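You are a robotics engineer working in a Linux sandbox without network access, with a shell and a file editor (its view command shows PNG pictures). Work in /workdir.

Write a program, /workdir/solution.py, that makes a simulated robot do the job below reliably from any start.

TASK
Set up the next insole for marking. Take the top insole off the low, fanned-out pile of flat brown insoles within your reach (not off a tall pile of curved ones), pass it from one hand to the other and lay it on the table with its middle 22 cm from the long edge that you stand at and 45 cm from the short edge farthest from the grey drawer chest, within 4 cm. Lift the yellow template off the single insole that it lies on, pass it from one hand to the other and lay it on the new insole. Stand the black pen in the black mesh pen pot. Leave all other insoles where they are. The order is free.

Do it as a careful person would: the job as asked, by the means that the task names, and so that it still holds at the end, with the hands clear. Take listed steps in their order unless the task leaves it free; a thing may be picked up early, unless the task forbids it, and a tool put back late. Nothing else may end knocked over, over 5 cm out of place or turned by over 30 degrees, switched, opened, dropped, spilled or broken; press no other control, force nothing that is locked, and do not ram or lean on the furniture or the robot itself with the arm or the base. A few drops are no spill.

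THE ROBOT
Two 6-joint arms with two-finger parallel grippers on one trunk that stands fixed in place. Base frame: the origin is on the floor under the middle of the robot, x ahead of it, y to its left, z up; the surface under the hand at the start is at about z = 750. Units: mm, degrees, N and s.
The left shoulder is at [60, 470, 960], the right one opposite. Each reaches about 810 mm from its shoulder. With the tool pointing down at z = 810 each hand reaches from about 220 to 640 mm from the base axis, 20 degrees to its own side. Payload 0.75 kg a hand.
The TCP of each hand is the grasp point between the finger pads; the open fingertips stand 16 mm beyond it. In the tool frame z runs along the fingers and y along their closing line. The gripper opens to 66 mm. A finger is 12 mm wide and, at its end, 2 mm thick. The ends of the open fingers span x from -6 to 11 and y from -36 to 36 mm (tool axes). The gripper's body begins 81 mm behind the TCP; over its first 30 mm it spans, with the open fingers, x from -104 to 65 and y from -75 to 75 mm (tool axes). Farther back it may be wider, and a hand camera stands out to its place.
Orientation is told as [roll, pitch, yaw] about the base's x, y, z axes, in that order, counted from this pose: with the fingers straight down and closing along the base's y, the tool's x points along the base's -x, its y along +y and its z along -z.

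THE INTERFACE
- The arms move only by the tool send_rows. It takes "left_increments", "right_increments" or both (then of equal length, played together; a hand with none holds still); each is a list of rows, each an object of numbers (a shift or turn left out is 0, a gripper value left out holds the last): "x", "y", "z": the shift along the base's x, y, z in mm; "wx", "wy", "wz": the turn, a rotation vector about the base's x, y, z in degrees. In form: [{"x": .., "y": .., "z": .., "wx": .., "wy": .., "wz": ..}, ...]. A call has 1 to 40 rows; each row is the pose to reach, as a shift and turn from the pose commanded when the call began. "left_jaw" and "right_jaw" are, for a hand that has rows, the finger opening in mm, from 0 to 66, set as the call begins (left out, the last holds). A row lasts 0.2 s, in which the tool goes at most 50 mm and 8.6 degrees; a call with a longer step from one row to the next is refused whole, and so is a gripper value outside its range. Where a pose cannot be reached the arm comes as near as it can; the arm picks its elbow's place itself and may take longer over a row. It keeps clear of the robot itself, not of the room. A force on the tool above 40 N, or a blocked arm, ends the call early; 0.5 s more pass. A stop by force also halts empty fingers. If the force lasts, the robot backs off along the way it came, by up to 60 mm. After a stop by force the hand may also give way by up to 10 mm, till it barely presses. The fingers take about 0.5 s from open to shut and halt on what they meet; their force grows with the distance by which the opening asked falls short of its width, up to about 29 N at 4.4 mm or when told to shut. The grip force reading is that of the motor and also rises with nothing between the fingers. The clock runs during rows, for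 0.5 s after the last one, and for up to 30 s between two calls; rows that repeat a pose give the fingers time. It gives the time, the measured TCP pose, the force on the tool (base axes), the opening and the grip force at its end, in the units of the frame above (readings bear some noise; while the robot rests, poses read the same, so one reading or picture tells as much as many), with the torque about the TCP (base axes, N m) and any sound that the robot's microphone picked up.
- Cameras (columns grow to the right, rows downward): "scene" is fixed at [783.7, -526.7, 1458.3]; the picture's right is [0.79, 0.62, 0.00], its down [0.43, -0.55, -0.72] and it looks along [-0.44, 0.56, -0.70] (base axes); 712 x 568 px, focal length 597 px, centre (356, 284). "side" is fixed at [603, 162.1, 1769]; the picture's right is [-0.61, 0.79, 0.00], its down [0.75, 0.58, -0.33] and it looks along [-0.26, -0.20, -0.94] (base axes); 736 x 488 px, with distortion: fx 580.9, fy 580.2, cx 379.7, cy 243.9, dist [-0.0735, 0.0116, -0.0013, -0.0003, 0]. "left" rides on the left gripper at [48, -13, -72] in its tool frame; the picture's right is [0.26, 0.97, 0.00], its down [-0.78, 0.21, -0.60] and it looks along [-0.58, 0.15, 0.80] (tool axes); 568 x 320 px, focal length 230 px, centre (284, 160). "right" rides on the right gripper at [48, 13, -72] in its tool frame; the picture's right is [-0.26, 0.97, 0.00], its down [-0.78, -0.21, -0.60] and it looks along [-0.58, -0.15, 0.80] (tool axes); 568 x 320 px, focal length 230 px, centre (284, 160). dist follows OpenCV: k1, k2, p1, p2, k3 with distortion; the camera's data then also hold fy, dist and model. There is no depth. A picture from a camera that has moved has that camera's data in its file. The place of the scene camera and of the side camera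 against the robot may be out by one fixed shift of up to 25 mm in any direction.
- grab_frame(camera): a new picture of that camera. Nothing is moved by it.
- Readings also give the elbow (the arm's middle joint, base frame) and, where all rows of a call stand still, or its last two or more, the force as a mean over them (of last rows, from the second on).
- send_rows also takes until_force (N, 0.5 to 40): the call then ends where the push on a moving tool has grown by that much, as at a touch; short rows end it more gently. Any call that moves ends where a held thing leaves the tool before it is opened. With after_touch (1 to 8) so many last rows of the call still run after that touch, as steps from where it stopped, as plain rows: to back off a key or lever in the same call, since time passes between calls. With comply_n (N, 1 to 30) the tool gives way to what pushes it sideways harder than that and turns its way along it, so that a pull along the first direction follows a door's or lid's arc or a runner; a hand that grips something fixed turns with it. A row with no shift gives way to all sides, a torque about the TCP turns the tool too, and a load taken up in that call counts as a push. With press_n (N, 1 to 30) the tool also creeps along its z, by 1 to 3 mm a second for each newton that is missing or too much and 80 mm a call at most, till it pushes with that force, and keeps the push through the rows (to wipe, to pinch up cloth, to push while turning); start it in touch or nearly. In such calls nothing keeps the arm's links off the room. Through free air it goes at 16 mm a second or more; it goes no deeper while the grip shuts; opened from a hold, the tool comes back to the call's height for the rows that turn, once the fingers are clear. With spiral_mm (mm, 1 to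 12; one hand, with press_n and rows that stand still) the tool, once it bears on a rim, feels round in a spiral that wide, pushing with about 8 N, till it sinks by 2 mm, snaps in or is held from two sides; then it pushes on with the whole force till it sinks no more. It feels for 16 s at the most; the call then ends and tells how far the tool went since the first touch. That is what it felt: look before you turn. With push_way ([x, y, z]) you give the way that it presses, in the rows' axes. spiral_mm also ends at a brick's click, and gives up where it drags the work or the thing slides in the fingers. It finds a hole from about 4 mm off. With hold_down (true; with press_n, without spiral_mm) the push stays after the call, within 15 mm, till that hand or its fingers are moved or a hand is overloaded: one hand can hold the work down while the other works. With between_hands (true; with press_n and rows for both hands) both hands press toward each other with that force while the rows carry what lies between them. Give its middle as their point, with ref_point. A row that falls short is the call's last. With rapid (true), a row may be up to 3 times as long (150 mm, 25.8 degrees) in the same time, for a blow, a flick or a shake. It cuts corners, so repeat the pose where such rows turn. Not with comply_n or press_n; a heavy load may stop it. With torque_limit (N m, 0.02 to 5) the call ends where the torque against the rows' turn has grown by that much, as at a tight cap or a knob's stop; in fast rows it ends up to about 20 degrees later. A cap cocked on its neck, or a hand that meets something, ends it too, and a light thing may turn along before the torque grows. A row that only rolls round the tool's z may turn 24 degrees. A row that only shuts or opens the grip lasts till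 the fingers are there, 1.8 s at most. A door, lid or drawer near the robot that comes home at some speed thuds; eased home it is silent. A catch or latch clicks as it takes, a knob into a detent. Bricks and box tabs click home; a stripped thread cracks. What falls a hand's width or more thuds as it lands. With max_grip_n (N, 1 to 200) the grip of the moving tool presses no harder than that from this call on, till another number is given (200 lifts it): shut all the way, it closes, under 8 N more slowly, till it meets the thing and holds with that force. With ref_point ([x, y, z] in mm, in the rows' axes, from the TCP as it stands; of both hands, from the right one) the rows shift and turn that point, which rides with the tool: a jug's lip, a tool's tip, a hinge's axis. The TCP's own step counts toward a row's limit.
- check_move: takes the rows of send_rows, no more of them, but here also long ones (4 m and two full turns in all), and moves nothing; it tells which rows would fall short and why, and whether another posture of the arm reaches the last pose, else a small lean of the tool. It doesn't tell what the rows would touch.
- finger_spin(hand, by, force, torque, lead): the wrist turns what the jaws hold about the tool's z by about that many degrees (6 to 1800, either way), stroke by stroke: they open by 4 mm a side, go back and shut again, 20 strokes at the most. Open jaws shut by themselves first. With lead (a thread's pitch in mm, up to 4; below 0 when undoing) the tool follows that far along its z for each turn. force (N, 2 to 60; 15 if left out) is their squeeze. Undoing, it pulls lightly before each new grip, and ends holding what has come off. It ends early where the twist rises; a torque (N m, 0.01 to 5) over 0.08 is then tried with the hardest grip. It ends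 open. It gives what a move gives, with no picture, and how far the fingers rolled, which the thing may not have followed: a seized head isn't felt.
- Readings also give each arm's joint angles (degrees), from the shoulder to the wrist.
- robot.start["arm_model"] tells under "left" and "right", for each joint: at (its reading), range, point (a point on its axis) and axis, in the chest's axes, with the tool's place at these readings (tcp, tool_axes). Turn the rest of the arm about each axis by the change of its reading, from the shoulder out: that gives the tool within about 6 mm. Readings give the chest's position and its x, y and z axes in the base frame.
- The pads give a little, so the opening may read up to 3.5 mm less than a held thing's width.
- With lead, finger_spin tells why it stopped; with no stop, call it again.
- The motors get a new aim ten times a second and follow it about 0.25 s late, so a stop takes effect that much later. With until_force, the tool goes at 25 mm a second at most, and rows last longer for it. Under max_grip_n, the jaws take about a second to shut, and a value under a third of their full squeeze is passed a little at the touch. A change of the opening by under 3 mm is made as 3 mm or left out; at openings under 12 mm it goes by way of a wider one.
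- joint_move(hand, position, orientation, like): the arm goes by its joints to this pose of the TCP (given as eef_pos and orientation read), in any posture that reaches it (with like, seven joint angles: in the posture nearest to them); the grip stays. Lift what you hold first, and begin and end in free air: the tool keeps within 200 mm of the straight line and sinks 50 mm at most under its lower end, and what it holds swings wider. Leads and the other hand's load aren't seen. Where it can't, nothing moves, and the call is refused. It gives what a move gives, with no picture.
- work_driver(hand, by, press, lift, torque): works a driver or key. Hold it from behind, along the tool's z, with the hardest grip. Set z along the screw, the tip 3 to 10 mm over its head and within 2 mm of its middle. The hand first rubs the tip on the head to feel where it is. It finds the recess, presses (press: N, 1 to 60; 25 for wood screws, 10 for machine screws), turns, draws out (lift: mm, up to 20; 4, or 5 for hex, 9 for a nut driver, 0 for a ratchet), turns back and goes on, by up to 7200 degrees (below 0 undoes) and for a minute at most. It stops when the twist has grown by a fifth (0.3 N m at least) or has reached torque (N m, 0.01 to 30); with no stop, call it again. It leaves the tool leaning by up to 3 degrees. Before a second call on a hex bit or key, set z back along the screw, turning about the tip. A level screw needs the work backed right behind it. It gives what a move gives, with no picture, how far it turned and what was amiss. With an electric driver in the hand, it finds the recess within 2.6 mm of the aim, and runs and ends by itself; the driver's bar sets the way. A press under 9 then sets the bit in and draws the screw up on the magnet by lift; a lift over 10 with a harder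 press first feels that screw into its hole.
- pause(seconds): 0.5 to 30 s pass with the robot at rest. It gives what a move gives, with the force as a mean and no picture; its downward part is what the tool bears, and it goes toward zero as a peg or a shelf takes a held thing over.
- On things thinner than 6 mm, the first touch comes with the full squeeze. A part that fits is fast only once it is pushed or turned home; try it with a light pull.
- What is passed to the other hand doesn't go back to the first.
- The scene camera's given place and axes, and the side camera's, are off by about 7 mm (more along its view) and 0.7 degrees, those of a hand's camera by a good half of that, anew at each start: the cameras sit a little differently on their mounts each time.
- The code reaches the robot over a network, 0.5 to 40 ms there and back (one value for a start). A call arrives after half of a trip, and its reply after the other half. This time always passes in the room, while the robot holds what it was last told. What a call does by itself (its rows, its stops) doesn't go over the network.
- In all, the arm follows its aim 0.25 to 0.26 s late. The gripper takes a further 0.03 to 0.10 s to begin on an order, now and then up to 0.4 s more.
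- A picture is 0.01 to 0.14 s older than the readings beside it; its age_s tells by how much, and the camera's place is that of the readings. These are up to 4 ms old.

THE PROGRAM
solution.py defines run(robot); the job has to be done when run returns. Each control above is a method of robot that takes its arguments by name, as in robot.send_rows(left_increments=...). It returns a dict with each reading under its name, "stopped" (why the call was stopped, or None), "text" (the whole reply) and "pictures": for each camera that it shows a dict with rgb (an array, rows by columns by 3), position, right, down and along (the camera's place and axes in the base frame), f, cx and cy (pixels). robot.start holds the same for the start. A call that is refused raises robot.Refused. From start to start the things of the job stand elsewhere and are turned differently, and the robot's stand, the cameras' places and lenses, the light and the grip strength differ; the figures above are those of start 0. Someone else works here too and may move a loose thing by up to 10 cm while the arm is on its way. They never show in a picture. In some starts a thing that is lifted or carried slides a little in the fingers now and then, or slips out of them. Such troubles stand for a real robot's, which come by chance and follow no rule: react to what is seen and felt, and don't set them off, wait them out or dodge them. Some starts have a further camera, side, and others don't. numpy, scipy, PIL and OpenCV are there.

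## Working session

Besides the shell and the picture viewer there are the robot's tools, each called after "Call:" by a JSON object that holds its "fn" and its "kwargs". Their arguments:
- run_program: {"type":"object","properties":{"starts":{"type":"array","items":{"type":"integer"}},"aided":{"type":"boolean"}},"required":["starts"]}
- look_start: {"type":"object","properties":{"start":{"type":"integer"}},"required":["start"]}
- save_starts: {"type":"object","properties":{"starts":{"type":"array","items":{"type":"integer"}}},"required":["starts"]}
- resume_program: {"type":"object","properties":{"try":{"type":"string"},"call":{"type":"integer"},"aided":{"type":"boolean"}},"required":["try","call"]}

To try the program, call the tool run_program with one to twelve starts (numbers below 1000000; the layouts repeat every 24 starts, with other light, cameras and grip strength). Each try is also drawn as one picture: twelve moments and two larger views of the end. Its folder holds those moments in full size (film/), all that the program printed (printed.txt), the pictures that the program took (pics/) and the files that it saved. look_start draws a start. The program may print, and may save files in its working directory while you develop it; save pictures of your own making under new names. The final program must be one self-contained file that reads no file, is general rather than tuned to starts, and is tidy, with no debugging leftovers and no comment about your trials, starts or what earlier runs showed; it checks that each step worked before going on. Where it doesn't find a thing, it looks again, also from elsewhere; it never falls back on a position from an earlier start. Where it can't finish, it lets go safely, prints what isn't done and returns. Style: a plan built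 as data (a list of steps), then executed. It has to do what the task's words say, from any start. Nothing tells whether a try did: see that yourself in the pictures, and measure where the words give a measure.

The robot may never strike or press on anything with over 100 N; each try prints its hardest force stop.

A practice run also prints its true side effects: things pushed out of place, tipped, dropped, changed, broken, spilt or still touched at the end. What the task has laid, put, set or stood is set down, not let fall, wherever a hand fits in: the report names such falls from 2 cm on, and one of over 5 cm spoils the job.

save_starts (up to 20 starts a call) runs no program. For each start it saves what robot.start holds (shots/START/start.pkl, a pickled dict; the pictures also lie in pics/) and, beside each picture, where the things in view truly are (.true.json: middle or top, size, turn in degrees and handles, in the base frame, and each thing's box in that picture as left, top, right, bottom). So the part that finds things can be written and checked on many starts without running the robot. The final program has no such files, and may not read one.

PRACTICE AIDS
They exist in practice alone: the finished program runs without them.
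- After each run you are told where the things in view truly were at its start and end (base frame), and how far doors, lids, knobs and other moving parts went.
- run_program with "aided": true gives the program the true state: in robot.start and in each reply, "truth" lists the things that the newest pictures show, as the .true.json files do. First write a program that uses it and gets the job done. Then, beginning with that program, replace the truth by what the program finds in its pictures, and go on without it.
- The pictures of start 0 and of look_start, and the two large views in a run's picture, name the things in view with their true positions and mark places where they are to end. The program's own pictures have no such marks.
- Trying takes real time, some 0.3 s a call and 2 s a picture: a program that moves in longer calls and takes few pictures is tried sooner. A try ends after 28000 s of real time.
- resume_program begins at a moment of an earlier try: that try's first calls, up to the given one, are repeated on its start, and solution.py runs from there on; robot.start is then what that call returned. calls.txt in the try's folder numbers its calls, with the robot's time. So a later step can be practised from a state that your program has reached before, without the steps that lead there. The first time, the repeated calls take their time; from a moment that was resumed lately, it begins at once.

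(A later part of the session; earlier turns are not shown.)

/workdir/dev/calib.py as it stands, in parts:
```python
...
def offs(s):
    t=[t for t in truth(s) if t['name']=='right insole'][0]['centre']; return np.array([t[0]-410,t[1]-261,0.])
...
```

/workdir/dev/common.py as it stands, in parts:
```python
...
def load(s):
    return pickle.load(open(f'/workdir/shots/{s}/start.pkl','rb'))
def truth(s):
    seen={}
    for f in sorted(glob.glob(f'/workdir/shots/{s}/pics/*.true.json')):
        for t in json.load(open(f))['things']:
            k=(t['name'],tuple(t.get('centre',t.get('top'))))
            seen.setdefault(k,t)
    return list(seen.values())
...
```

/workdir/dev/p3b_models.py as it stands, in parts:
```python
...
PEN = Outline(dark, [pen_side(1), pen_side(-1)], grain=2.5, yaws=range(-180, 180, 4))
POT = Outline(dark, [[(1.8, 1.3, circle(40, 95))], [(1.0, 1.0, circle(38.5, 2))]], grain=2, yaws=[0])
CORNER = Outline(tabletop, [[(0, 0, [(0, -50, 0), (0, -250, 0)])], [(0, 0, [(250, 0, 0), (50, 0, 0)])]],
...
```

```bash
cd /workdir/dev && cat p4_arm.py && cat dbg.py
```

```text
# ---------------------------------------------------------------- the arms

DOWN = turned(y=180)
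UPPER_ARM, FOREARM, HAND, ELBOW_SET = 305.9, 300.0, 199.7, 11.25
JOINT_LIMITS = np.array([(-175, -104, 2, -170, -105, -170), (175, 70, 178, 170, 124, 170)])
FRICTION = np.array([0.2, 0.92, 0.55, 0.2, 0.25, 0.12])
TIP = np.array([4.5, 0.0, 16.0])


class Linkage:
    """The kinematics of one arm."""

    def __init__(self, name):
        self.side = 1 if name == "left" else -1
        self.shoulder = np.array([60.0, 470.0 * self.side, 960.0])

    def forward(self, angles):
        swing, lift, elbow, roll, bend, twist = angles
        return (pose(self.shoulder, (0, 0, -self.side * swing)) @ turned(y=lift + ELBOW_SET) @ shifted(z=UPPER_ARM)
                @ turned(y=elbow - ELBOW_SET) @ pose((0, 0, FOREARM), (0, 0, -self.side * roll)) @ turned(y=bend)
                @ pose((0, 0, HAND), (0, 0, -self.side * twist)))

    def wrist(self, frame):
        return apply(frame, (0, 0, -HAND)) - self.shoulder

    def angles(self, frame, near=np.zeros(6)):
        """The joint angles for a pose of the tool, with the wrist's posture nearest to the given angles."""
        wrist = self.wrist(frame)
        span = np.clip(length(wrist), 50, UPPER_ARM + FOREARM - 0.01)
        azimuth, slope = np.degrees(np.arctan2([wrist[1], length(wrist[:2])], [wrist[0], wrist[2]]))
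        upper, lower = (np.degrees(np.arccos((a * a + span * span - b * b) / (2 * a * span)))
                        for a, b in ((UPPER_ARM, FOREARM), (FOREARM, UPPER_ARM)))
        rest = inverse(turned(z=azimuth) @ turned(y=slope + lower)) @ frame
        options = [np.degrees([np.arctan2(-self.side * k * rest[1, 2], k * rest[0, 2]),
                               k * np.arccos(np.clip(rest[2, 2], -1, 1)),
                               np.arctan2(-self.side * k * rest[2, 1], -k * rest[2, 0])]) for k in (1, -1)]
        return np.r_[-self.side * azimuth, slope - upper - ELBOW_SET, upper + lower + ELBOW_SET,
                     min(options, key=lambda option: abs(option[0] - near[3]))]

    def room(self, frame):
        """By how many mm or degrees this pose stays clear of the arm's limits; below 0 it is out of reach."""
        angles = self.angles(frame)
        return min(598 - length(self.wrist(frame)), (angles - JOINT_LIMITS[0]).min(), (JOINT_LIMITS[1] - angles).min())


class Trouble(Exception):
    """A step did not come out as it should."""


def finger_lines(opening):
    """For each finger, the corners of its outline as the hand's camera sees it, in the tool frame."""
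    corners = np.array([(14.15, 12.3, -8.5), (9.5, 0.3, 16.45), (-0.4, 0.0, 15.5), (-9.5, 2.5, -9.5)])
    return [(corners + (0, opening / 2, 0)) * (1, side, 1) for side in (1, -1)]


class Arm(Linkage):
    """One arm with its gripper and its camera."""

    def __init__(self, robot, name):
        super().__init__(name)
        self.robot, self.name = robot, name
        self.skew = np.zeros(6)
        self.pressing = False
        self.read(robot.start)
        self.aim = self.joints
        self.told_mount = inverse(self.told) @ camera_pose(robot.start["pictures"][name])
        self.mount = self.told_mount
        self.calibrated = False

    @property
    def pose(self):
        """Where the tool is: as the motors tell it, turned by the error that has been seen."""
        return moved(self.told, self.skew)

    def trim(self, seen, true):
        """Corrects the tool's orientation by a thing seen whose true orientation is known; gives the thing's pose."""
        relative = inverse(self.pose) @ seen
        self.skew = difference(self.told, moved(self.pose, difference(seen, true) * (0, 0, 0, 1, 1, 1)))
        return self.pose @ relative

    def read(self, reply):
        roll, pitch, yaw = reply[f"{self.name}_orientation"]
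        self.told = level(reply[f"{self.name}_eef_pos"], yaw) @ turned(y=pitch) @ turned(x=roll) @ DOWN
        self.joints = np.delete(np.array(reply[f"{self.name}_joint angles"], float), 2)
        self.opening = reply[f"{self.name}_opening"]

    def send(self, steps, jaw=None, **options):
        options[f"{self.name}_increments"] = [dict(zip(("x", "y", "z", "wx", "wy", "wz"), map(float, step)))
                                              for step in steps]
        if jaw is not None:
            options[f"{self.name}_jaw"] = float(jaw)
        reply = self.robot.send_rows(**options)
        self.read(reply)
        return reply

    def move(self, target, pace=30.0, jaw=None, press=False):
        """Goes straight to a pose, pace mm a row. Each joint is led by as much as its friction holds it back."""
        start, target = self.told, moved(target, -self.skew)
        if self.room(target) < -4:
            raise Trouble(f"the {self.name} hand cannot reach that far")
        angles = self.angles(start, self.joints)
        lead = np.clip(self.aim - angles, -FRICTION, FRICTION)
        aims, way = [self.aim if self.pressing else angles + lead], difference(start, target)
        count = int(np.ceil(max(length(way[:3]) / pace, length(way[3:]) / min(5.0, pace / 4), 1)))
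        for share in np.arange(1, count + 1) / count:
            wanted = self.angles(moved(start, share * way), angles)
            turning = np.abs(wanted - angles) > 0.04
            new_lead = np.where(turning, FRICTION * np.sign(wanted - angles), lead)
            if share * count < 1.5:
                aims.append(angles + new_lead)
            angles, lead = np.where(turning, wanted, angles), new_lead
            aims.append(angles + lead)
        self.play([self.forward(aim) for aim in aims], jaw)
        self.aim, self.pressing = aims[-1], press

    def play(self, frames, jaw):
        """Sends the way from the first of these commanded poses through the others, and rests at its end."""
        path = frames[:1]
        for frame in frames[1:]:
            start, way = path[-1], difference(path[-1], frame)
            count = int(max(length(way[:3]) / 48, length(way[3:]) / 8)) + 1
            path += [moved(start, way * k / count) for k in range(1, count + 1)]
        path += path[-1:] * 2
        for first in range(0, len(path) - 1, 40):
            reply = self.send([difference(path[first], frame) for frame in path[first + 1:first + 41]], jaw)
            if reply["stopped"]:
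                self.aim, self.pressing = self.joints, False
                raise Trouble(f"the {self.name} arm was stopped: {reply['stopped']}")

    def is_at(self, target, within):
        error = difference(self.pose, target)
        return length(error[:3]) < within and length(error[3:]) < 0.5 + 0.4 * within

    def settle(self, target, within=1.0, pace=30.0):
        """Goes to a pose and corrects until the readings agree with it."""
        for _ in range(4):
            if not self.is_at(target, within):
                self.move(target, pace)

    def set_jaw(self, opening, force=200):
        self.send([np.zeros(6)] * 8, opening, max_grip_n=force)

    def look(self):
        """A picture from the hand's camera, with its true place on the hand and without the fingers."""
        picture = Picture(self.robot.grab_frame(camera=self.name)["pictures"][self.name])
        self.told = picture.pose @ inverse(self.told_mount)
        if not self.calibrated:
            self.calibrate(picture)
        picture.pose = self.pose @ self.mount
        for back, heel, toe, front in finger_lines(self.opening):
            corners = [heel + 2.9 * (back - heel), heel, toe, toe + 3.4 * (front - toe)]
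            hull = cv2.convexHull(picture.project(apply(self.pose, corners)).round().astype(np.int32))
            cv2.fillConvexPoly(picture.usable, hull, 0)
            cv2.polylines(picture.usable, [hull], True, 0, 5)
        return picture

    def calibrate(self, picture):
        """Finds how the camera sits on the hand from where the dark fingers show against the table."""
        points, tangents = [], []
        for side, corners in zip((-1, 1), finger_lines(self.opening)):
            for start, end, count in zip(corners, corners[1:], (10, 5, 10)):
                points += [start + (end - start) * share for share in np.linspace(0.15, 0.85, count)]
                tangents += [side * unit(end - start)] * count
        points, frame = np.array(points), self.told
        for reach in (25, 20, 14, 8, 4, 3, 2, 2):
            pixels = picture.project(apply(frame, points))
            along = unit(picture.project(apply(frame, points + tangents)) - pixels)
            normals = np.c_[along[:, 1], -along[:, 0]]
            gaps, clarity = find_edges(picture, pixels, normals, reach, lambda rgb: ramp(rgb.max(-1), 75, 45))
            frame = adjusted(picture, frame, self.told, (4, 4, 4, 0.25, 0.25, 0.25), points, normals, gaps,
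                             clarity * trust(gaps, 2 * reach))
        share = np.mean((clarity > 0.3) & (np.abs(gaps) < 1))
        if share > 0.6:
            self.mount, self.calibrated = inverse(frame) @ picture.pose, share > 0.85


# ---- development only
import pickle, time, sys
np.set_printoptions(precision=1, suppress=True, linewidth=220)
_LOG = open("log.txt", "w"); _FITS = []; _PICS = {}; _ST = {"n": 0, "t": 0, "truth": {}, "pic": 0}
def log(*a):
    print(f"[{_ST['n']} t={_ST['t']:.0f}]", *a, file=_LOG, flush=True)
def p6(T): return np.r_[T[:3, 3], turn_of(T)]
def t6(T): return np.r_[T[:3, 3], turn_of(T @ DOWN)]
class Spy:
    def __init__(s, r):
        s.r, s.start, s.Refused = r, r.start, r.Refused; s.see(r.start)
    def see(s, o):
        _ST["t"] = o.get("t", _ST["t"])
        for t in o.get("truth", []) or []: _ST["truth"][t["name"]] = t
    def __getattr__(s, k):
        def f(**a):
            o = getattr(s.r, k)(**a); _ST["n"] += 1; s.see(o); _ST["last"] = o
            for key in o:
                if "reach" in key or "sound" in key or "slip" in key or (key == "stopped" and o[key]): log("!!", key, o[key])
            if k == "grab_frame":
                _ST["pic"] += 1
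                for p in o["pictures"].values(): p["num"] = _ST["n"]; _PICS[_ST["n"]] = p
                if "truth" in o and _ST.get("watch"):
                    now = " ".join("%s(%d,%d,%d y%d t%d)" % (t["name"][0], *t["centre"], t["yaw"], t["tilt"]) for t in o["truth"] if t["name"] in _ST["watch"] and t["centre"][2] >= _ST.get("zmin", 0))
                    if now != _ST.get("was"): log("  truth", now)
                    _ST["was"] = now
            return o
        return f
_move = Arm.move; _MOVES = []
def _m(self, target, *a, **k):
    q0 = self.angles(self.told, self.joints); a0 = q0 + np.clip(self.aim - q0, -FRICTION, FRICTION); d = length(difference(self.pose, target)[:3])
    try: _move(self, target, *a, **k)
    finally:
        _MOVES.append((self.name, q0, a0, self.aim, self.angles(self.told, self.joints), self.angles(moved(target, -self.skew), self.joints)))
        log(self.name[0], f"move {d:.0f} ->", t6(target), "err", difference(target, self.pose), "F", _ST["last"].get(self.name + "_force"), "op", self.opening)
Arm.move = _m
_jaw = Arm.set_jaw
def _j(self, o, *a, **k):
    p = self.pose; r = _jaw(self, o, *a, **k); log(self.name[0], "jaw", o, "->", self.opening, _ST["last"].get(self.name + "_grasp_force"), "moved", difference(p, self.pose)); return r
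Arm.set_jaw = _j
_pinit = Picture.__init__
def _pi(self, data): _pinit(self, data); self.num = data.get("num", 0); self.raw = data
Picture.__init__ = _pi
_fit = Outline.fit
def _f(self, picture, guess, *a, **k):
    T, q = _fit(self, picture, guess, *a, **k); name = "ins" if self.colour is brown else "tpl"
    log("  fit", name, "pic", picture.num, p6(T), "d", difference(guess, T), f"q={q:.2f}")
    _FITS.append((name, picture.num, picture.raw, picture.pose.copy(), picture.usable, guess, T, q, self.points)); return T, q
Outline.fit = _f
_run = run
def run(robot):
    try: _run(Spy(robot))
    except Trouble as e: print("TROUBLE", e)
    finally: pickle.dump((_FITS, _MOVES, _PICS), open("fits.pkl", "wb")); print("calls", _ST["n"], "pics", _ST["pic"], "t", _ST["t"])
```

```bash
cd /workdir/dev && cat x0.py && cat x6.py && cat x7.py && cat show.py showv.py rt.py
```

```text
def grip(x, y, z, lean, roll=0.0, yaw=0.0):
    return level((x, y, z), yaw) @ turned(x=roll) @ turned(y=-lean) @ DOWN @ shifted(*-TIP)
def flat(F): return level(F[:3, 3], heading(F))
def rel(F, A): log("rel", t6(inverse(F) @ A.pose @ shifted(*TIP)))
def servo(A, O, F, G, within=1.3):
    for k in range(5):
        A.move(F @ G)
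        F, q = O.fit(A.look(), F)
        e = difference(G, inverse(F) @ A.pose)
        if abs(e[1]) < within and length(e[:3]) < 4 and length(e[3:]) < 1.5: break
    return F

def squashed(opening):
    k = min(1.0, opening / 61.5)
    return INSOLE.scaled((k ** -0.11, k, 1))

def run(robot):
    L, R = Arm(robot, "left"), Arm(robot, "right")
    tr = _ST["truth"]; _ST["watch"] = ("right insole",)
    c = np.array(tr["right insole"]["centre"]); F = shifted(c[0], c[1], 790)
    goal = c[:2] + (60, -311)
    R.move(grip(300, -330, 950, 0))
    L.move(grip(c[0] - 50, c[1] - 60, 960, 0))
    L.look(); log("cal", L.calibrated, difference(L.told_mount, L.mount))
    L.move(F @ grip(-100, 0, 150, 0))
    F, q = INSOLE.fit(L.look(), F, 15, 4); F = L.trim(F, flat(F))
    L.move(F @ grip(-50, -6, 50, -5, 10))
    F, q = INSOLE.fit(L.look(), F)
    F = servo(L, INSOLE, F, grip(-50, -6, 22, -5, 10), 1.5)
    L.move(F @ grip(-50, -6, 8, -5, 10), 6)
    F, q = INSOLE.fit(L.look(), F); rel(F, L)
    L.move(F @ grip(-50, -1, 8, -5, 10), 4)
    F, q = INSOLE.fit(L.look(), F); rel(F, L)
    L.move(F @ grip(-50, -1.5, 1.5, -5, 3), 5, press=True)
    F, q = INSOLE.fit(L.look(), F); rel(F, L)
    L.set_jaw(52); L.look()
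    L.set_jaw(0)
    if L.opening < 30: return
    held = inverse(L.pose) @ F
    L.move(shifted(z=25) @ L.pose, 8)
    O = squashed(L.opening)
    F, q = O.fit(L.look(), L.pose @ held, 4, 3); held = inverse(L.pose) @ F; rel(F, L)
    H = level((goal[0] - 40, goal[1] + 75, 805), 25)
    L.move(shifted(z=25) @ H @ inverse(held))
    L.settle(H @ inverse(held), 3)
    F, q = O.fit(L.look(), L.pose @ held, 4, 3); held = inverse(L.pose) @ F; rel(F, L)
    G = grip(-98, -1, -3, 45, 0, 0)
    R.move(shifted(-20, -70, 40) @ F @ G @ shifted(z=-90))
    R.look(); log("cal", R.calibrated, difference(R.told_mount, R.mount))
    R.move(F @ shifted(z=10) @ G @ shifted(z=-80))
    F2, q = O.fit(R.look(), F, 15, 4); F = R.trim(F2, F)
    F = servo(R, O, F, G @ shifted(z=-28), 2)
    R.move(F @ G, 8)
    F, q = O.fit(R.look(), F); rel(F, R)
    robot.grab_frame(camera="scene")
    R.set_jaw(0); R.look(); L.set_jaw(66); held = inverse(R.pose) @ F
    R.look()
    L.move(F @ shifted(5, 0, 25) @ inverse(F) @ L.pose, 6)
    L.move(shifted(10, 60, 80) @ L.pose)
    L.move(grip(c[0] - 50, c[1], 960, 0))
    O = squashed(R.opening)
    F, q = O.fit(R.look(), R.pose @ held, 4, 3); held = inverse(R.pose) @ F; rel(F, R)
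    R.settle(level((*goal, 775), 15) @ inverse(held), 2)
    robot.grab_frame(camera="scene")
    R.move(level((*goal, 745), 15) @ inverse(held), 5, press=True)
    F, q = O.fit(R.look(), R.pose @ held, 4, 3)
    R.set_jaw(66)
    R.move(R.pose @ shifted(z=-30), 6)
    R.move(shifted(z=60) @ R.pose)
    F, q = INSOLE.fit(R.look(), F, 8, 3)
    robot.grab_frame(camera="scene")

def keep(A):
    p = A.look(); _FITS.append(("view", p.num, p.raw, p.pose.copy(), p.usable, A.pose, A.pose, 0, dict(_ST["truth"]))); return p

def vantage(A, point, height, headings):
    for lean in (0, 10, 20, 30, 40):
        for h in headings:
            V = level(point, h) @ turned(y=-lean) @ grip(-0.55 * height - 4, 0, height, 0)
            if length(A.wrist(V)) < 565 and A.angles(V)[4] > 20: return V

def run(robot):
    L, R = Arm(robot, "left"), Arm(robot, "right")
    tr = _ST["truth"]; _ST["watch"] = ("pen", "pen pot")
    pen = np.array(tr["pen"]["centre"]); pot = np.array(tr["pen pot"]["centre"]) * (1, 1, 0) + (0, 0, 750)
    az = np.degrees(np.arctan2(pot[1] + 470, pot[0] - 60))
    L.move(grip(330, 300, 1000, 0))
    R.move(grip(380, -250, 1050, -25)); keep(R)
    R.move(vantage(R, pot + (0, 0, 50), 170, (az,))); keep(R); log("cal", R.calibrated)
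    R.move(vantage(R, pot + (0, 0, 50), 110, (az,))); keep(R)
    P = level(pen, tr["pen"]["yaw"] + 180); lean = 15
    R.move(vantage(R, pen, 200, (70,))); keep(R)
    G = grip(-52, 0, -5, lean)
    R.move(shifted(z=120) @ P @ G); keep(R)
    R.move(shifted(z=45) @ P @ G); keep(R)
    R.move(shifted(z=15) @ P @ G, jaw=36); keep(R)
    R.move(shifted(z=-8) @ P @ G, 5, press=True); keep(R)
    R.move(shifted(z=0.5) @ R.pose, 5)
    R.set_jaw(0); keep(R)
    R.move(shifted(z=30) @ R.pose, 8); keep(R)
    R.move(shifted(z=130) @ R.pose); keep(R)
    U = level(pot, az + 180 - 40) @ shifted(z=78) @ turned(y=80)
    R.move(shifted(z=125) @ U @ G); keep(R)
    robot.grab_frame(camera="scene")
    R.move(shifted(z=80) @ U @ G, 10); keep(R)
    R.move(shifted(z=10) @ U @ G, 10); keep(R)
    for k in range(4):
        R.aim = R.angles(shifted(z=-4) @ R.forward(R.aim), R.aim); R.send([(0, 0, -4, 0, 0, 0)] * 2); log("step", t6(R.pose), _ST["last"]["right_force"])
    keep(R)
    R.set_jaw(45); keep(R)
    R.move(R.pose @ shifted(z=-60), 8); keep(R)
    R.move(shifted(z=100) @ R.pose); keep(R)
    R.move(vantage(R, pot + (0, 0, 50), 170, (az + 40,))); keep(R)
    robot.grab_frame(camera="scene")
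from rt import *
run=sorted(glob.glob(f'/workdir/runs/{sys.argv[1]}*'))[0]; F,M,PICS=pickle.load(open(run+'/fits.pkl','rb'))
want=[int(a) for a in sys.argv[2:]]; ims=[]; last={f[1]:f for f in F}
for n in (want or last):
    if n in last:
        name,num,raw,P,us,g,T,q=last[n][:8]; p=Picture(raw); p.pose=P; p.usable=us
        O={'ins':INSOLE,'tpl':TEMPLATE}.get(name) or globals()[name.upper()]
        if len(last[n])>8 and name in('ins','tpl'): O=O.scaled(np.ptp(last[n][8],axis=0)/np.ptp(O.points,axis=0))
        im=draw(p,O,T,1.15 if p.rgb.shape[0]==320 else .8)
        e=cv2.resize(us,im.shape[1::-1]); im[cv2.Canny(e*255,50,100)>0]=(0,0,255)
        if p.rgb.shape[0]==320: im=im[::-1,::-1]
    else:
        im=PICS[n]['rgb']
        im=cv2.resize(im[::-1,::-1],None,fx=1.15,fy=1.15) if im.shape[0]==320 else cv2.resize(im,None,fx=653/im.shape[1],fy=653/im.shape[1],interpolation=cv2.INTER_AREA)
    ims.append(label(np.ascontiguousarray(im),n))
save('z.png',sheet(ims,3))
from rt import *
run=sorted(glob.glob(f'/workdir/runs/{sys.argv[1]}*'))[0]; F,M,PICS=pickle.load(open(run+'/fits.pkl','rb'))
want=[int(a) for a in sys.argv[2:]] or list(PICS); ims=[]
for n in want:
    im=PICS[n]['rgb']; im=im[::-1,::-1] if im.shape[0]==320 else cv2.resize(im,None,fx=320/im.shape[0],fy=320/im.shape[0],interpolation=cv2.INTER_AREA)
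    ims.append(label(np.ascontiguousarray(im),n))
save('z.png',sheet(ims,4 if len(ims)>12 else 3,2000 if len(ims)>12 else None))
from common import *
import sys
for f in sorted(glob.glob('/workdir/dev/p[0-9]*.py')): exec(compile(open(f).read(),f,'exec'))
np.set_printoptions(precision=1,suppress=True,linewidth=200)
def draw(p,O,T,k=1.5,reach=2,gamma=.7):
    P,n,d,w=O.measure(p,T,reach); u=p.project(apply(T,P)); im=cv2.resize((255*(p.rgb/255)**gamma).astype(np.uint8),None,fx=k,fy=k)
    for a,b,c in zip(u,d,w):
        if np.abs(a).max()<3000: cv2.circle(im,tuple((((a+.5)*k-.5)*16).astype(int)),16,(0,255,0) if c>.2 and abs(b)<1.2 else (255,0,0),-1,cv2.LINE_AA,4)
    return im
def p6(T): return np.r_[T[:3,3],turn_of(T)]
```

View /workdir/start0/pics/000_scene.png

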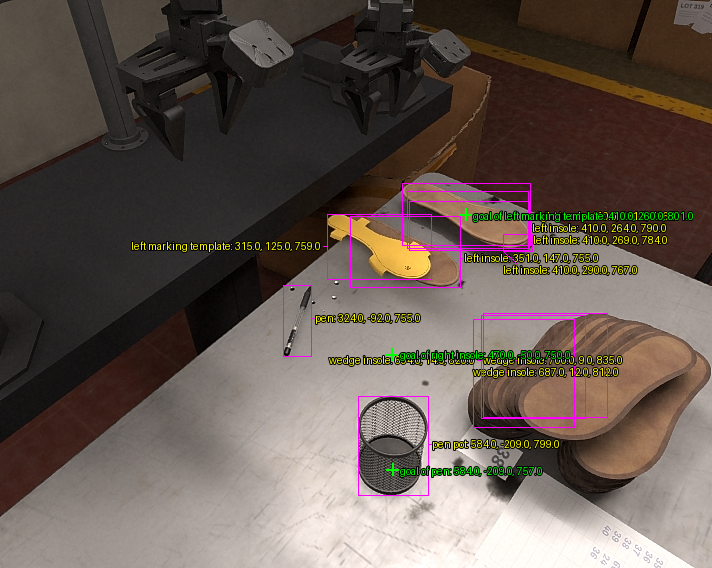

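View /workdir/start0/pics/000_side.png

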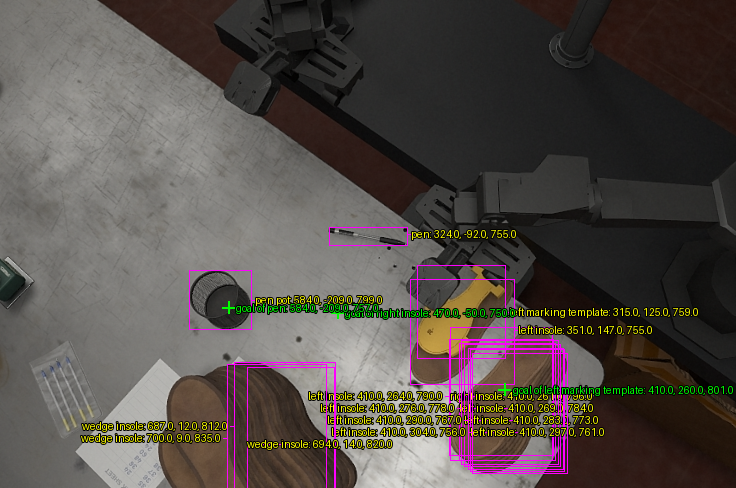

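```bash
cd /workdir/dev && cat common.py calib.py | head -120; cat g1.py pen1.py; ls /workdir/runs; ls /workdir/shots/0 /workdir/shots/0/pics; python3 -c "
import json,glob
for f in glob.glob('/workdir/shots/0/pics/*scene*.true.json'):
    d=json.load(open(f))
    for t in (d if isinstance(d,list) else d.get('things',d)): print(t)
"
```

```text
import pickle,json,numpy as np,cv2,glob,os
def load(s):
    return pickle.load(open(f'/workdir/shots/{s}/start.pkl','rb'))
def truth(s):
    seen={}
    for f in sorted(glob.glob(f'/workdir/shots/{s}/pics/*.true.json')):
        for t in json.load(open(f))['things']:
            k=(t['name'],tuple(t.get('centre',t.get('top'))))
            seen.setdefault(k,t)
    return list(seen.values())
def sheet(ims,cols,w=None):
    h=max(i.shape[0] for i in ims); ww=max(i.shape[1] for i in ims)
    rows=(len(ims)+cols-1)//cols
    o=np.zeros((rows*h,cols*ww,3),np.uint8)
    for k,i in enumerate(ims):
        o[(k//cols)*h:(k//cols)*h+i.shape[0],(k%cols)*ww:(k%cols)*ww+i.shape[1]]=i
    if w: o=cv2.resize(o,(w,int(o.shape[0]*w/o.shape[1])),interpolation=cv2.INTER_AREA)
    return o
def save(n,rgb): cv2.imwrite('/workdir/view/'+n,rgb[...,::-1])
def proj(p,X):
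    X=np.asarray(X,float)-p['position']
    x=X@p['right']/(X@p['along']); y=X@p['down']/(X@p['along'])
    if 'dist' in p:
        k1,k2,p1,p2,k3=p['dist']; r2=x*x+y*y; g=1+k1*r2+k2*r2*r2+k3*r2**3
        x,y=x*g+2*p1*x*y+p2*(r2+2*x*x), y*g+p1*(r2+2*y*y)+2*p2*x*y
    return np.stack([p['f']*x+p['cx'],p.get('fy',p['f'])*y+p['cy']],-1)
def ortho(p,x0,x1,y0,y1,z,res=1.0):
    # picture: up = +x, left = +y
    xs=np.arange(x1,x0,-res); ys=np.arange(y1,y0,-res)
    X,Y=np.meshgrid(xs,ys,indexing='ij')
    uv=proj(p,np.stack([X,Y,np.full_like(X,z)],-1)).astype(np.float32)
    return cv2.remap(p['rgb'],uv[...,0],uv[...,1],cv2.INTER_CUBIC)
def pic(run,name):
    b=f'/workdir/runs/{run}/pics/{name}'
    p={k:(np.array(v) if isinstance(v,list) else v) for k,v in json.load(open(b+'.json')).items()}
    p['rgb']=cv2.imread(b+'.png')[...,::-1].copy(); return p
def pics(run,cam=''):
    return [os.path.basename(f)[:-4] for f in sorted(glob.glob(f'/workdir/runs/{run}/pics/*{cam}.png'))]
def label(im,t):
    im=im.copy(); cv2.putText(im,str(t),(5,20),0,0.6,(255,0,0),2); return im
from common import *
from scipy.optimize import least_squares
from scipy.spatial.transform import Rotation as Rot
X0,X1,Y0,Y1,RES=200,900,-520,460,1.5
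def offs(s):
    t=[t for t in truth(s) if t['name']=='right insole'][0]['centre']; return np.array([t[0]-410,t[1]-261,0.])
def getcam(s,c):
    p=dict(load(s)['pictures'][c]); p['position']=p['position']-offs(s)
    A=np.array([p['right'],p['down'],p['along']]); u,_,v=np.linalg.svd(A); A=u@v
    p['right'],p['down'],p['along']=A
    return p
def moved(p,v):
    q=dict(p); R=Rot.from_rotvec(np.radians(v[3:])).as_matrix(); q['position']=p['position']+v[:3]
    for k in('right','down','along'): q[k]=R@p[k]
    return q
def prep(p):
    o=ortho(p,X0,X1,Y0,Y1,750,RES).astype(np.float32)
    g=o.mean(2); b=cv2.GaussianBlur(o,(0,0),1.5)
    sat=(b.max(2)-b.min(2))/(b.max(2)+8)
    tab=((sat<0.17)&(cv2.medianBlur(g.astype(np.uint8),21)>85)).astype(np.uint8)
    tab=cv2.erode(cv2.morphologyEx(tab,cv2.MORPH_CLOSE,np.ones((9,9))),np.ones((13,13))).astype(np.float32)
    tab*=cv2.erode((g>0).astype(np.uint8),np.ones((15,15)))
    l=np.log(g+10); m=cv2.GaussianBlur(l*tab,(0,0),6)/(cv2.GaussianBlur(tab,(0,0),6)+1e-4)
    h=np.clip(cv2.GaussianBlur(l,(0,0),0.8)-m,-.25,.25)*tab
    return h,tab
def matches(h,tab,ref,rt,S):
    out=[];W=22
    for i in range(W+S,h.shape[0]-W-S,20):
        for j in range(W+S,h.shape[1]-W-S,20):
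            if tab[i-W:i+W,j-W:j+W].mean()<.6 or rt[i-W:i+W,j-W:j+W].mean()<.6: continue
            r=cv2.matchTemplate(h[i-W-S:i+W+S,j-W-S:j+W+S],ref[i-W:i+W,j-W:j+W],cv2.TM_CCOEFF_NORMED)
            a,b=np.unravel_index(r.argmax(),r.shape)
            if r[a,b]<.45 or min(a,b)==0 or max(a,b)==2*S: continue
            da=.5*(r[a-1,b]-r[a+1,b])/(r[a-1,b]-2*r[a,b]+r[a+1,b]); db=.5*(r[a,b-1]-r[a,b+1])/(r[a,b-1]-2*r[a,b]+r[a,b+1])
            out.append((X1-i*RES,Y1-j*RES,X1-(i+a-S+da)*RES,Y1-(j+b-S+db)*RES))
    return np.array(out)
def fit(p,M):
    z=np.full((len(M),1),750.); uv=proj(p,np.hstack([M[:,2:],z])); Xw=np.hstack([M[:,:2],z])
    v=np.zeros(6); v[:2]=np.median(M[:,:2]-M[:,2:],0)
    for fs in (2,.4):
        r=least_squares(lambda v:np.r_[(proj(moved(p,v),Xw)-uv).ravel(),v[:3]/60,v[3:]/4],v,loss='cauchy',f_scale=fs); v=r.x
    e=np.linalg.norm(r.fun[:-6].reshape(-1,2),axis=1)
    return moved(p,v),(e<1).sum(),np.median(e)
if __name__=='__main__':
    keys=[(s,c) for s in range(40) for c in('scene','side')]
    cams={k:getcam(*k) for k in keys}; nom=dict(cams)
    ref,rt=prep(cams[(5,'side')]); good={}
    for it,S in enumerate((26,26,5)):
        acc=0;w=0
        for k in keys:
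            M=matches(*prep(cams[k]),ref,rt,S)
            if len(M)<12: good[k]=(0,9); continue
            q,n,e=fit(cams[k],M); good[k]=(n,e)
            if n>=15 and e<1:
                cams[k]=q; h,t=prep(q); acc=acc+h; w=w+t
        ref=(acc/(w+.5)).astype(np.float32); rt=(w>1).astype(np.float32)
        print(it,sum(n>=15 and e<1 for n,e in good.values()),np.median([e for n,e in good.values()]),flush=True)
    ok=[k for k in keys if good[k][0]>=25 and good[k][1]<.6]
    d=np.array([cams[k]['position']-nom[k]['position'] for k in ok]); print(len(ok),d.mean(0),d.std(0))
    pickle.dump((cams,nom,ok,ref,rt),open('cams.pkl','wb'))
    save('z.png',np.repeat(np.clip(128+ref*900,0,255).astype(np.uint8)[...,None],3,2))
from rt import *
import time, calib
AREA=((150,-600),(880,600))
what=sys.argv[1]
O,name,h={'ins':(INSOLE,'right insole',785),'tpl':(TEMPLATE,'left marking template',752),'pen':(PEN,'pen',750),'pot':(POT,'pen pot',750),'cor':(CORNER,None,750)}[what]
for s in range(int(sys.argv[2]),int(sys.argv[3])):
    d=load(s)['pictures']; out=[]
    if name: t=[t for t in truth(s) if t['name']==name][0]; c=np.array(t['centre'][:2]); yaw=t['yaw']+(180 if what=='pen' else 0)
    else: c=(calib.offs(s)+(250,400,0))[:2]; yaw=0
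    for cam in ('scene','side'):
        if cam not in d: continue
        p=Picture(d[cam]); t0=time.time(); f=O.search(p,(60,470 if what in('ins','tpl','cor') else -470,h),{'pot':850,'pen':700}.get(what,640),4); dt=time.time()-t0
        good=[length(T[:2,3]-c)<48 and (what=='pot' or abs(wrapped(heading(T)-yaw))<12) for T,q in f]
        out.append(cam+' '+' '.join(('*' if g else '')+f'{q:.2f}'+(f'/{length(T[:2,3]-c):.0f}' if g else '') for g,(T,q) in zip(good,f)))
    print(s,' | '.join(out))
print(dt)
from rt import *
def grip(x, y, z, lean, roll=0.0, yaw=0.0):
    return level((x, y, z), yaw) @ turned(x=roll) @ turned(y=-lean) @ DOWN @ shifted(*-TIP)
R=Linkage('right')
for s in range(24):
    T={t['name']:t for t in truth(s)}
    if 'pen pot' not in T or 'pen' not in T: print(s,'missing'); continue
    pen=np.array(T['pen']['centre']); pot=np.array(T['pen pot']['centre']); pot[2]=750
    out=[]
    for yaw in (117,-63):
        P=level(pen,yaw); G=grip(-55,0,-3,30); A=P@G
        loc=apply(inverse(P@shifted(-55)),pot)
        out.append(f"yaw{yaw} span {length(R.wrist(A)):.0f} q {R.angles(A)[3:].round()} pot@{loc[:2].round()}")
    best=[]
    for h in range(90,300,10):
        U=level(pot,h)@shifted(z=78)@turned(y=90); 
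        m=[]
        for dz in (0,120):
            B=shifted(z=dz)@U@G; q=R.angles(B); m.append((length(R.wrist(B)),*q[3:]))
        m=np.array(m)
        if m[:,0].max()<578 and np.abs(m[:,3]).max()<160 and m[:,2].min()>20: best.append(h)
    print(s,pot[:2],'d',round(length(pot[:2]-R.shoulder[:2])),out,best)
003_start6
004_start2
005_start1
005_start16
005_start19
005_start7
006_start2
007_start1
007_start2
008_start1
009_start1
010_start13
010_start2
011_start13
012_start2
012_start22
013_start2
013_start22
014_start2
015_start16
015_start2
015_start7
/workdir/shots/0:
pics
start.pkl

/workdir/shots/0/pics:
000_left.json
000_left.png
000_left.true.json
000_right.json
000_right.png
000_right.true.json
000_scene.json
000_scene.png
000_scene.true.json
000_side.json
000_side.png
000_side.true.json
{'name': 'right insole', 'centre': [410.0, 261.0, 796.0], 'size': [254.0, 92.0, 11.0], 'yaw': 0.0, 'tilt': 0, 'foot_top_z': [790.0, 801.0], 'box': [402, 183, 530, 245]}
{'name': 'table marking spot', 'top': [500.0, -20.0, 750.0], 'size': [480.0, 220.0], 'yaw': -90.0}
{'name': 'left marking template', 'centre': [315.0, 125.0, 759.0], 'size': [231.0, 108.0, 13.0], 'yaw': -5.0, 'tilt': 3, 'foot_top_z': [748.0, 771.0], 'box': [327, 214, 431, 279]}
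{'name': 'pen', 'centre': [324.0, -92.0, 755.0], 'size': [150.0, 10.0, 10.0], 'yaw': -63.0, 'tilt': 0, 'foot_top_z': [750.0, 761.0], 'box': [283, 285, 311, 356]}
{'name': 'pen pot', 'centre': [584.0, -209.0, 799.0], 'size': [80.0, 80.0, 98.0], 'yaw': -66.0, 'tilt': 0, 'foot_top_z': [750.0, 848.0], 'box': [358, 396, 428, 495]}
{'name': 'left insole', 'centre': [351.0, 147.0, 755.0], 'size': [254.0, 92.0, 11.0], 'yaw': -3.0, 'tilt': 1, 'foot_top_z': [747.0, 763.0], 'box': [350, 216, 460, 287]}
{'name': 'left insole', 'centre': [410.0, 264.0, 790.0], 'size': [254.0, 92.0, 11.0], 'yaw': 0.0, 'tilt': 0, 'foot_top_z': [784.0, 796.0], 'box': [407, 191, 528, 248]}
{'name': 'left insole', 'centre': [410.0, 269.0, 784.0], 'size': [254.0, 92.0, 11.0], 'yaw': 0.0, 'tilt': 0, 'foot_top_z': [779.0, 790.0], 'box': [409, 201, 529, 250]}
{'name': 'left insole', 'centre': [410.0, 276.0, 778.0], 'size': [254.0, 92.0, 11.0], 'yaw': 0.0, 'tilt': 0, 'foot_top_z': [773.0, 784.0]}
{'name': 'left insole', 'centre': [410.0, 283.0, 773.0], 'size': [254.0, 92.0, 11.0], 'yaw': 0.0, 'tilt': 0, 'foot_top_z': [767.0, 778.0]}
{'name': 'left insole', 'centre': [410.0, 290.0, 767.0], 'size': [254.0, 92.0, 11.0], 'yaw': 0.0, 'tilt': 0, 'foot_top_z': [761.0, 773.0], 'box': [503, 234, 532, 251]}
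{'name': 'left insole', 'centre': [410.0, 297.0, 761.0], 'size': [254.0, 92.0, 11.0], 'yaw': 0.0, 'tilt': 0, 'foot_top_z': [756.0, 767.0]}
{'name': 'left insole', 'centre': [410.0, 304.0, 756.0], 'size': [254.0, 92.0, 11.0], 'yaw': 0.0, 'tilt': 0, 'foot_top_z': [750.0, 761.0]}
{'name': 'wedge insole', 'centre': [687.0, 12.0, 812.0], 'size': [262.0, 92.0, 19.0], 'yaw': -102.0, 'tilt': 1, 'foot_top_z': [802.0, 823.0], 'box': [473, 319, 574, 427]}
{'name': 'wedge insole', 'centre': [700.0, 9.0, 835.0], 'size': [262.0, 92.0, 19.0], 'yaw': -103.0, 'tilt': 1, 'foot_top_z': [824.0, 846.0], 'box': [483, 313, 607, 417]}
{'name': 'wedge insole', 'centre': [694.0, 14.0, 820.0], 'size': [262.0, 92.0, 19.0], 'yaw': -101.0, 'tilt': 1, 'foot_top_z': [809.0, 830.0], 'box': [481, 315, 585, 418]}
```

```bash
cd /workdir/dev && sed -i 's/circle(40, 95)/circle(40.5, 95)/; s/circle(38.5, 2)/circle(41, 2)/' p3b_models.py && cat > l1.py <<'EOF'
from rt import *
import calib
for s in range(24):
    T={t['name']:t for t in truth(s)}; o=calib.offs(s)
    pot=np.array(T['pen pot']['centre'])
    print(s,o[:2],'pot base',pot[:2],'pot tbl',(pot-o)[:2],'from goal',(pot-o)[:2]-(470,-50), 'scene',np.array(load(s)['pictures']['scene']['position']), 'side' in load(s)['pictures'])
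w=set()
for s in range(40):
    o=calib.offs(s)
    for t in truth(s):
        if t['name'] not in('pen pot',): w.add((t['name'],tuple((np.array(t.get('centre',t.get('top')))-o).round()),t.get('yaw')))
for x in sorted(w,key=lambda x:(x[0],x[1][2])): 
    if x[0] not in ('left insole',): print(x[0],np.array(x[1]),x[2])
EOF
python3 l1.py
```

```text
0 [0. 0.] pot base [ 584. -209.] pot tbl [ 584. -209.] from goal [ 114. -159.] scene [ 783.7 -526.7 1458.3] True
1 [ 50. -50.] pot base [ 554. -266.] pot tbl [ 504. -216.] from goal [  34. -166.] scene [ 745.4 -661.6 1428.4] True
2 [0. 0.] pot base [ 554. -214.] pot tbl [ 554. -214.] from goal [  84. -164.] scene [1066.6   44.8 1427.9] True
3 [0. 0.] pot base [ 486. -268.] pot tbl [ 486. -268.] from goal [  16. -218.] scene [ 982.5 -250.7 1459.2] True
4 [100.  50.] pot base [ 622. -220.] pot tbl [ 522. -270.] from goal [  52. -220.] scene [1149.    38.3 1616.7] True
5 [ 50. -50.] pot base [ 523. -317.] pot tbl [ 473. -267.] from goal [   3. -217.] scene [1066.9   99.8 1443.8] True
6 [50.  0.] pot base [ 566. -165.] pot tbl [ 516. -165.] from goal [  46. -115.] scene [ 963.5  204.4 1584. ] True
7 [100.   0.] pot base [ 637. -217.] pot tbl [ 537. -217.] from goal [  67. -167.] scene [ 770.9 -632.4 1419.1] True
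8 [  0. -50.] pot base [ 590. -311.] pot tbl [ 590. -261.] from goal [ 120. -211.] scene [ 788.5 -367.1 1622.8] True
9 [   0. -100.] pot base [ 574. -342.] pot tbl [ 574. -242.] from goal [ 104. -192.] scene [ 892.7  438.1 1370.8] True
10 [ 50. -50.] pot base [ 454. -283.] pot tbl [ 404. -233.] from goal [ -66. -183.] scene [ 838.4 -286.1 1649. ] True
11 [ 100. -100.] pot base [ 556. -324.] pot tbl [ 456. -224.] from goal [ -14. -174.] scene [ 805.2  321.1 1635.6] True
12 [100. -50.] pot base [ 680. -278.] pot tbl [ 580. -228.] from goal [ 110. -178.] scene [1165.6 -605.8 1821.3] True
13 [0. 0.] pot base [ 490. -174.] pot tbl [ 490. -174.] from goal [  20. -124.] scene [1102.1  379.4 1838.8] True
14 [150.   0.] pot base [ 597. -224.] pot tbl [ 447. -224.] from goal [ -23. -174.] scene [1256.9   18.2 1581.4] True
15 [150.   0.] pot base [ 620. -240.] pot tbl [ 470. -240.] from goal [   0. -190.] scene [ 885.5 -255.7 1754.6] True
16 [50.  0.] pot base [ 537. -261.] pot tbl [ 487. -261.] from goal [  17. -211.] scene [1348.1   20.2 1686.4] True
17 [100.  50.] pot base [ 604. -214.] pot tbl [ 504. -264.] from goal [  34. -214.] scene [1131.6 -154.2 1411.1] True
18 [150.   0.] pot base [ 752. -224.] pot tbl [ 602. -224.] from goal [ 132. -174.] scene [ 890.8 -468.9 1597.1] True
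19 [150. -50.] pot base [ 662. -287.] pot tbl [ 512. -237.] from goal [  42. -187.] scene [1074.7 -198.  1568.2] True
20 [  0. -50.] pot base [ 445. -288.] pot tbl [ 445. -238.] from goal [ -25. -188.] scene [1050.8   97.7 1415.7] True
21 [100.  50.] pot base [ 543. -199.] pot tbl [ 443. -249.] from goal [ -27. -199.] scene [ 929.1 -340.6 1538.4] True
22 [0. 0.] pot base [ 538. -237.] pot tbl [ 538. -237.] from goal [  68. -187.] scene [ 930.9  146.1 1563.7] True
23 [0. 0.] pot base [ 515. -254.] pot tbl [ 515. -254.] from goal [  45. -204.] scene [1038.1 -265.1 1373.3] True
left marking template [315. 125. 759.] -5.0
paper slip [ 675. -110.  751.] None
pen [324. -92. 755.] -63.0
right insole [410. 261. 796.] 0.0
table marking spot [500. -20. 750.] -90.0
wedge insole [687.  12. 812.] -102.0
wedge insole [694.  14. 820.] -101.0
wedge insole [700.   9. 835.] -103.0
wedge insole [709.   3. 842.] -103.0
```

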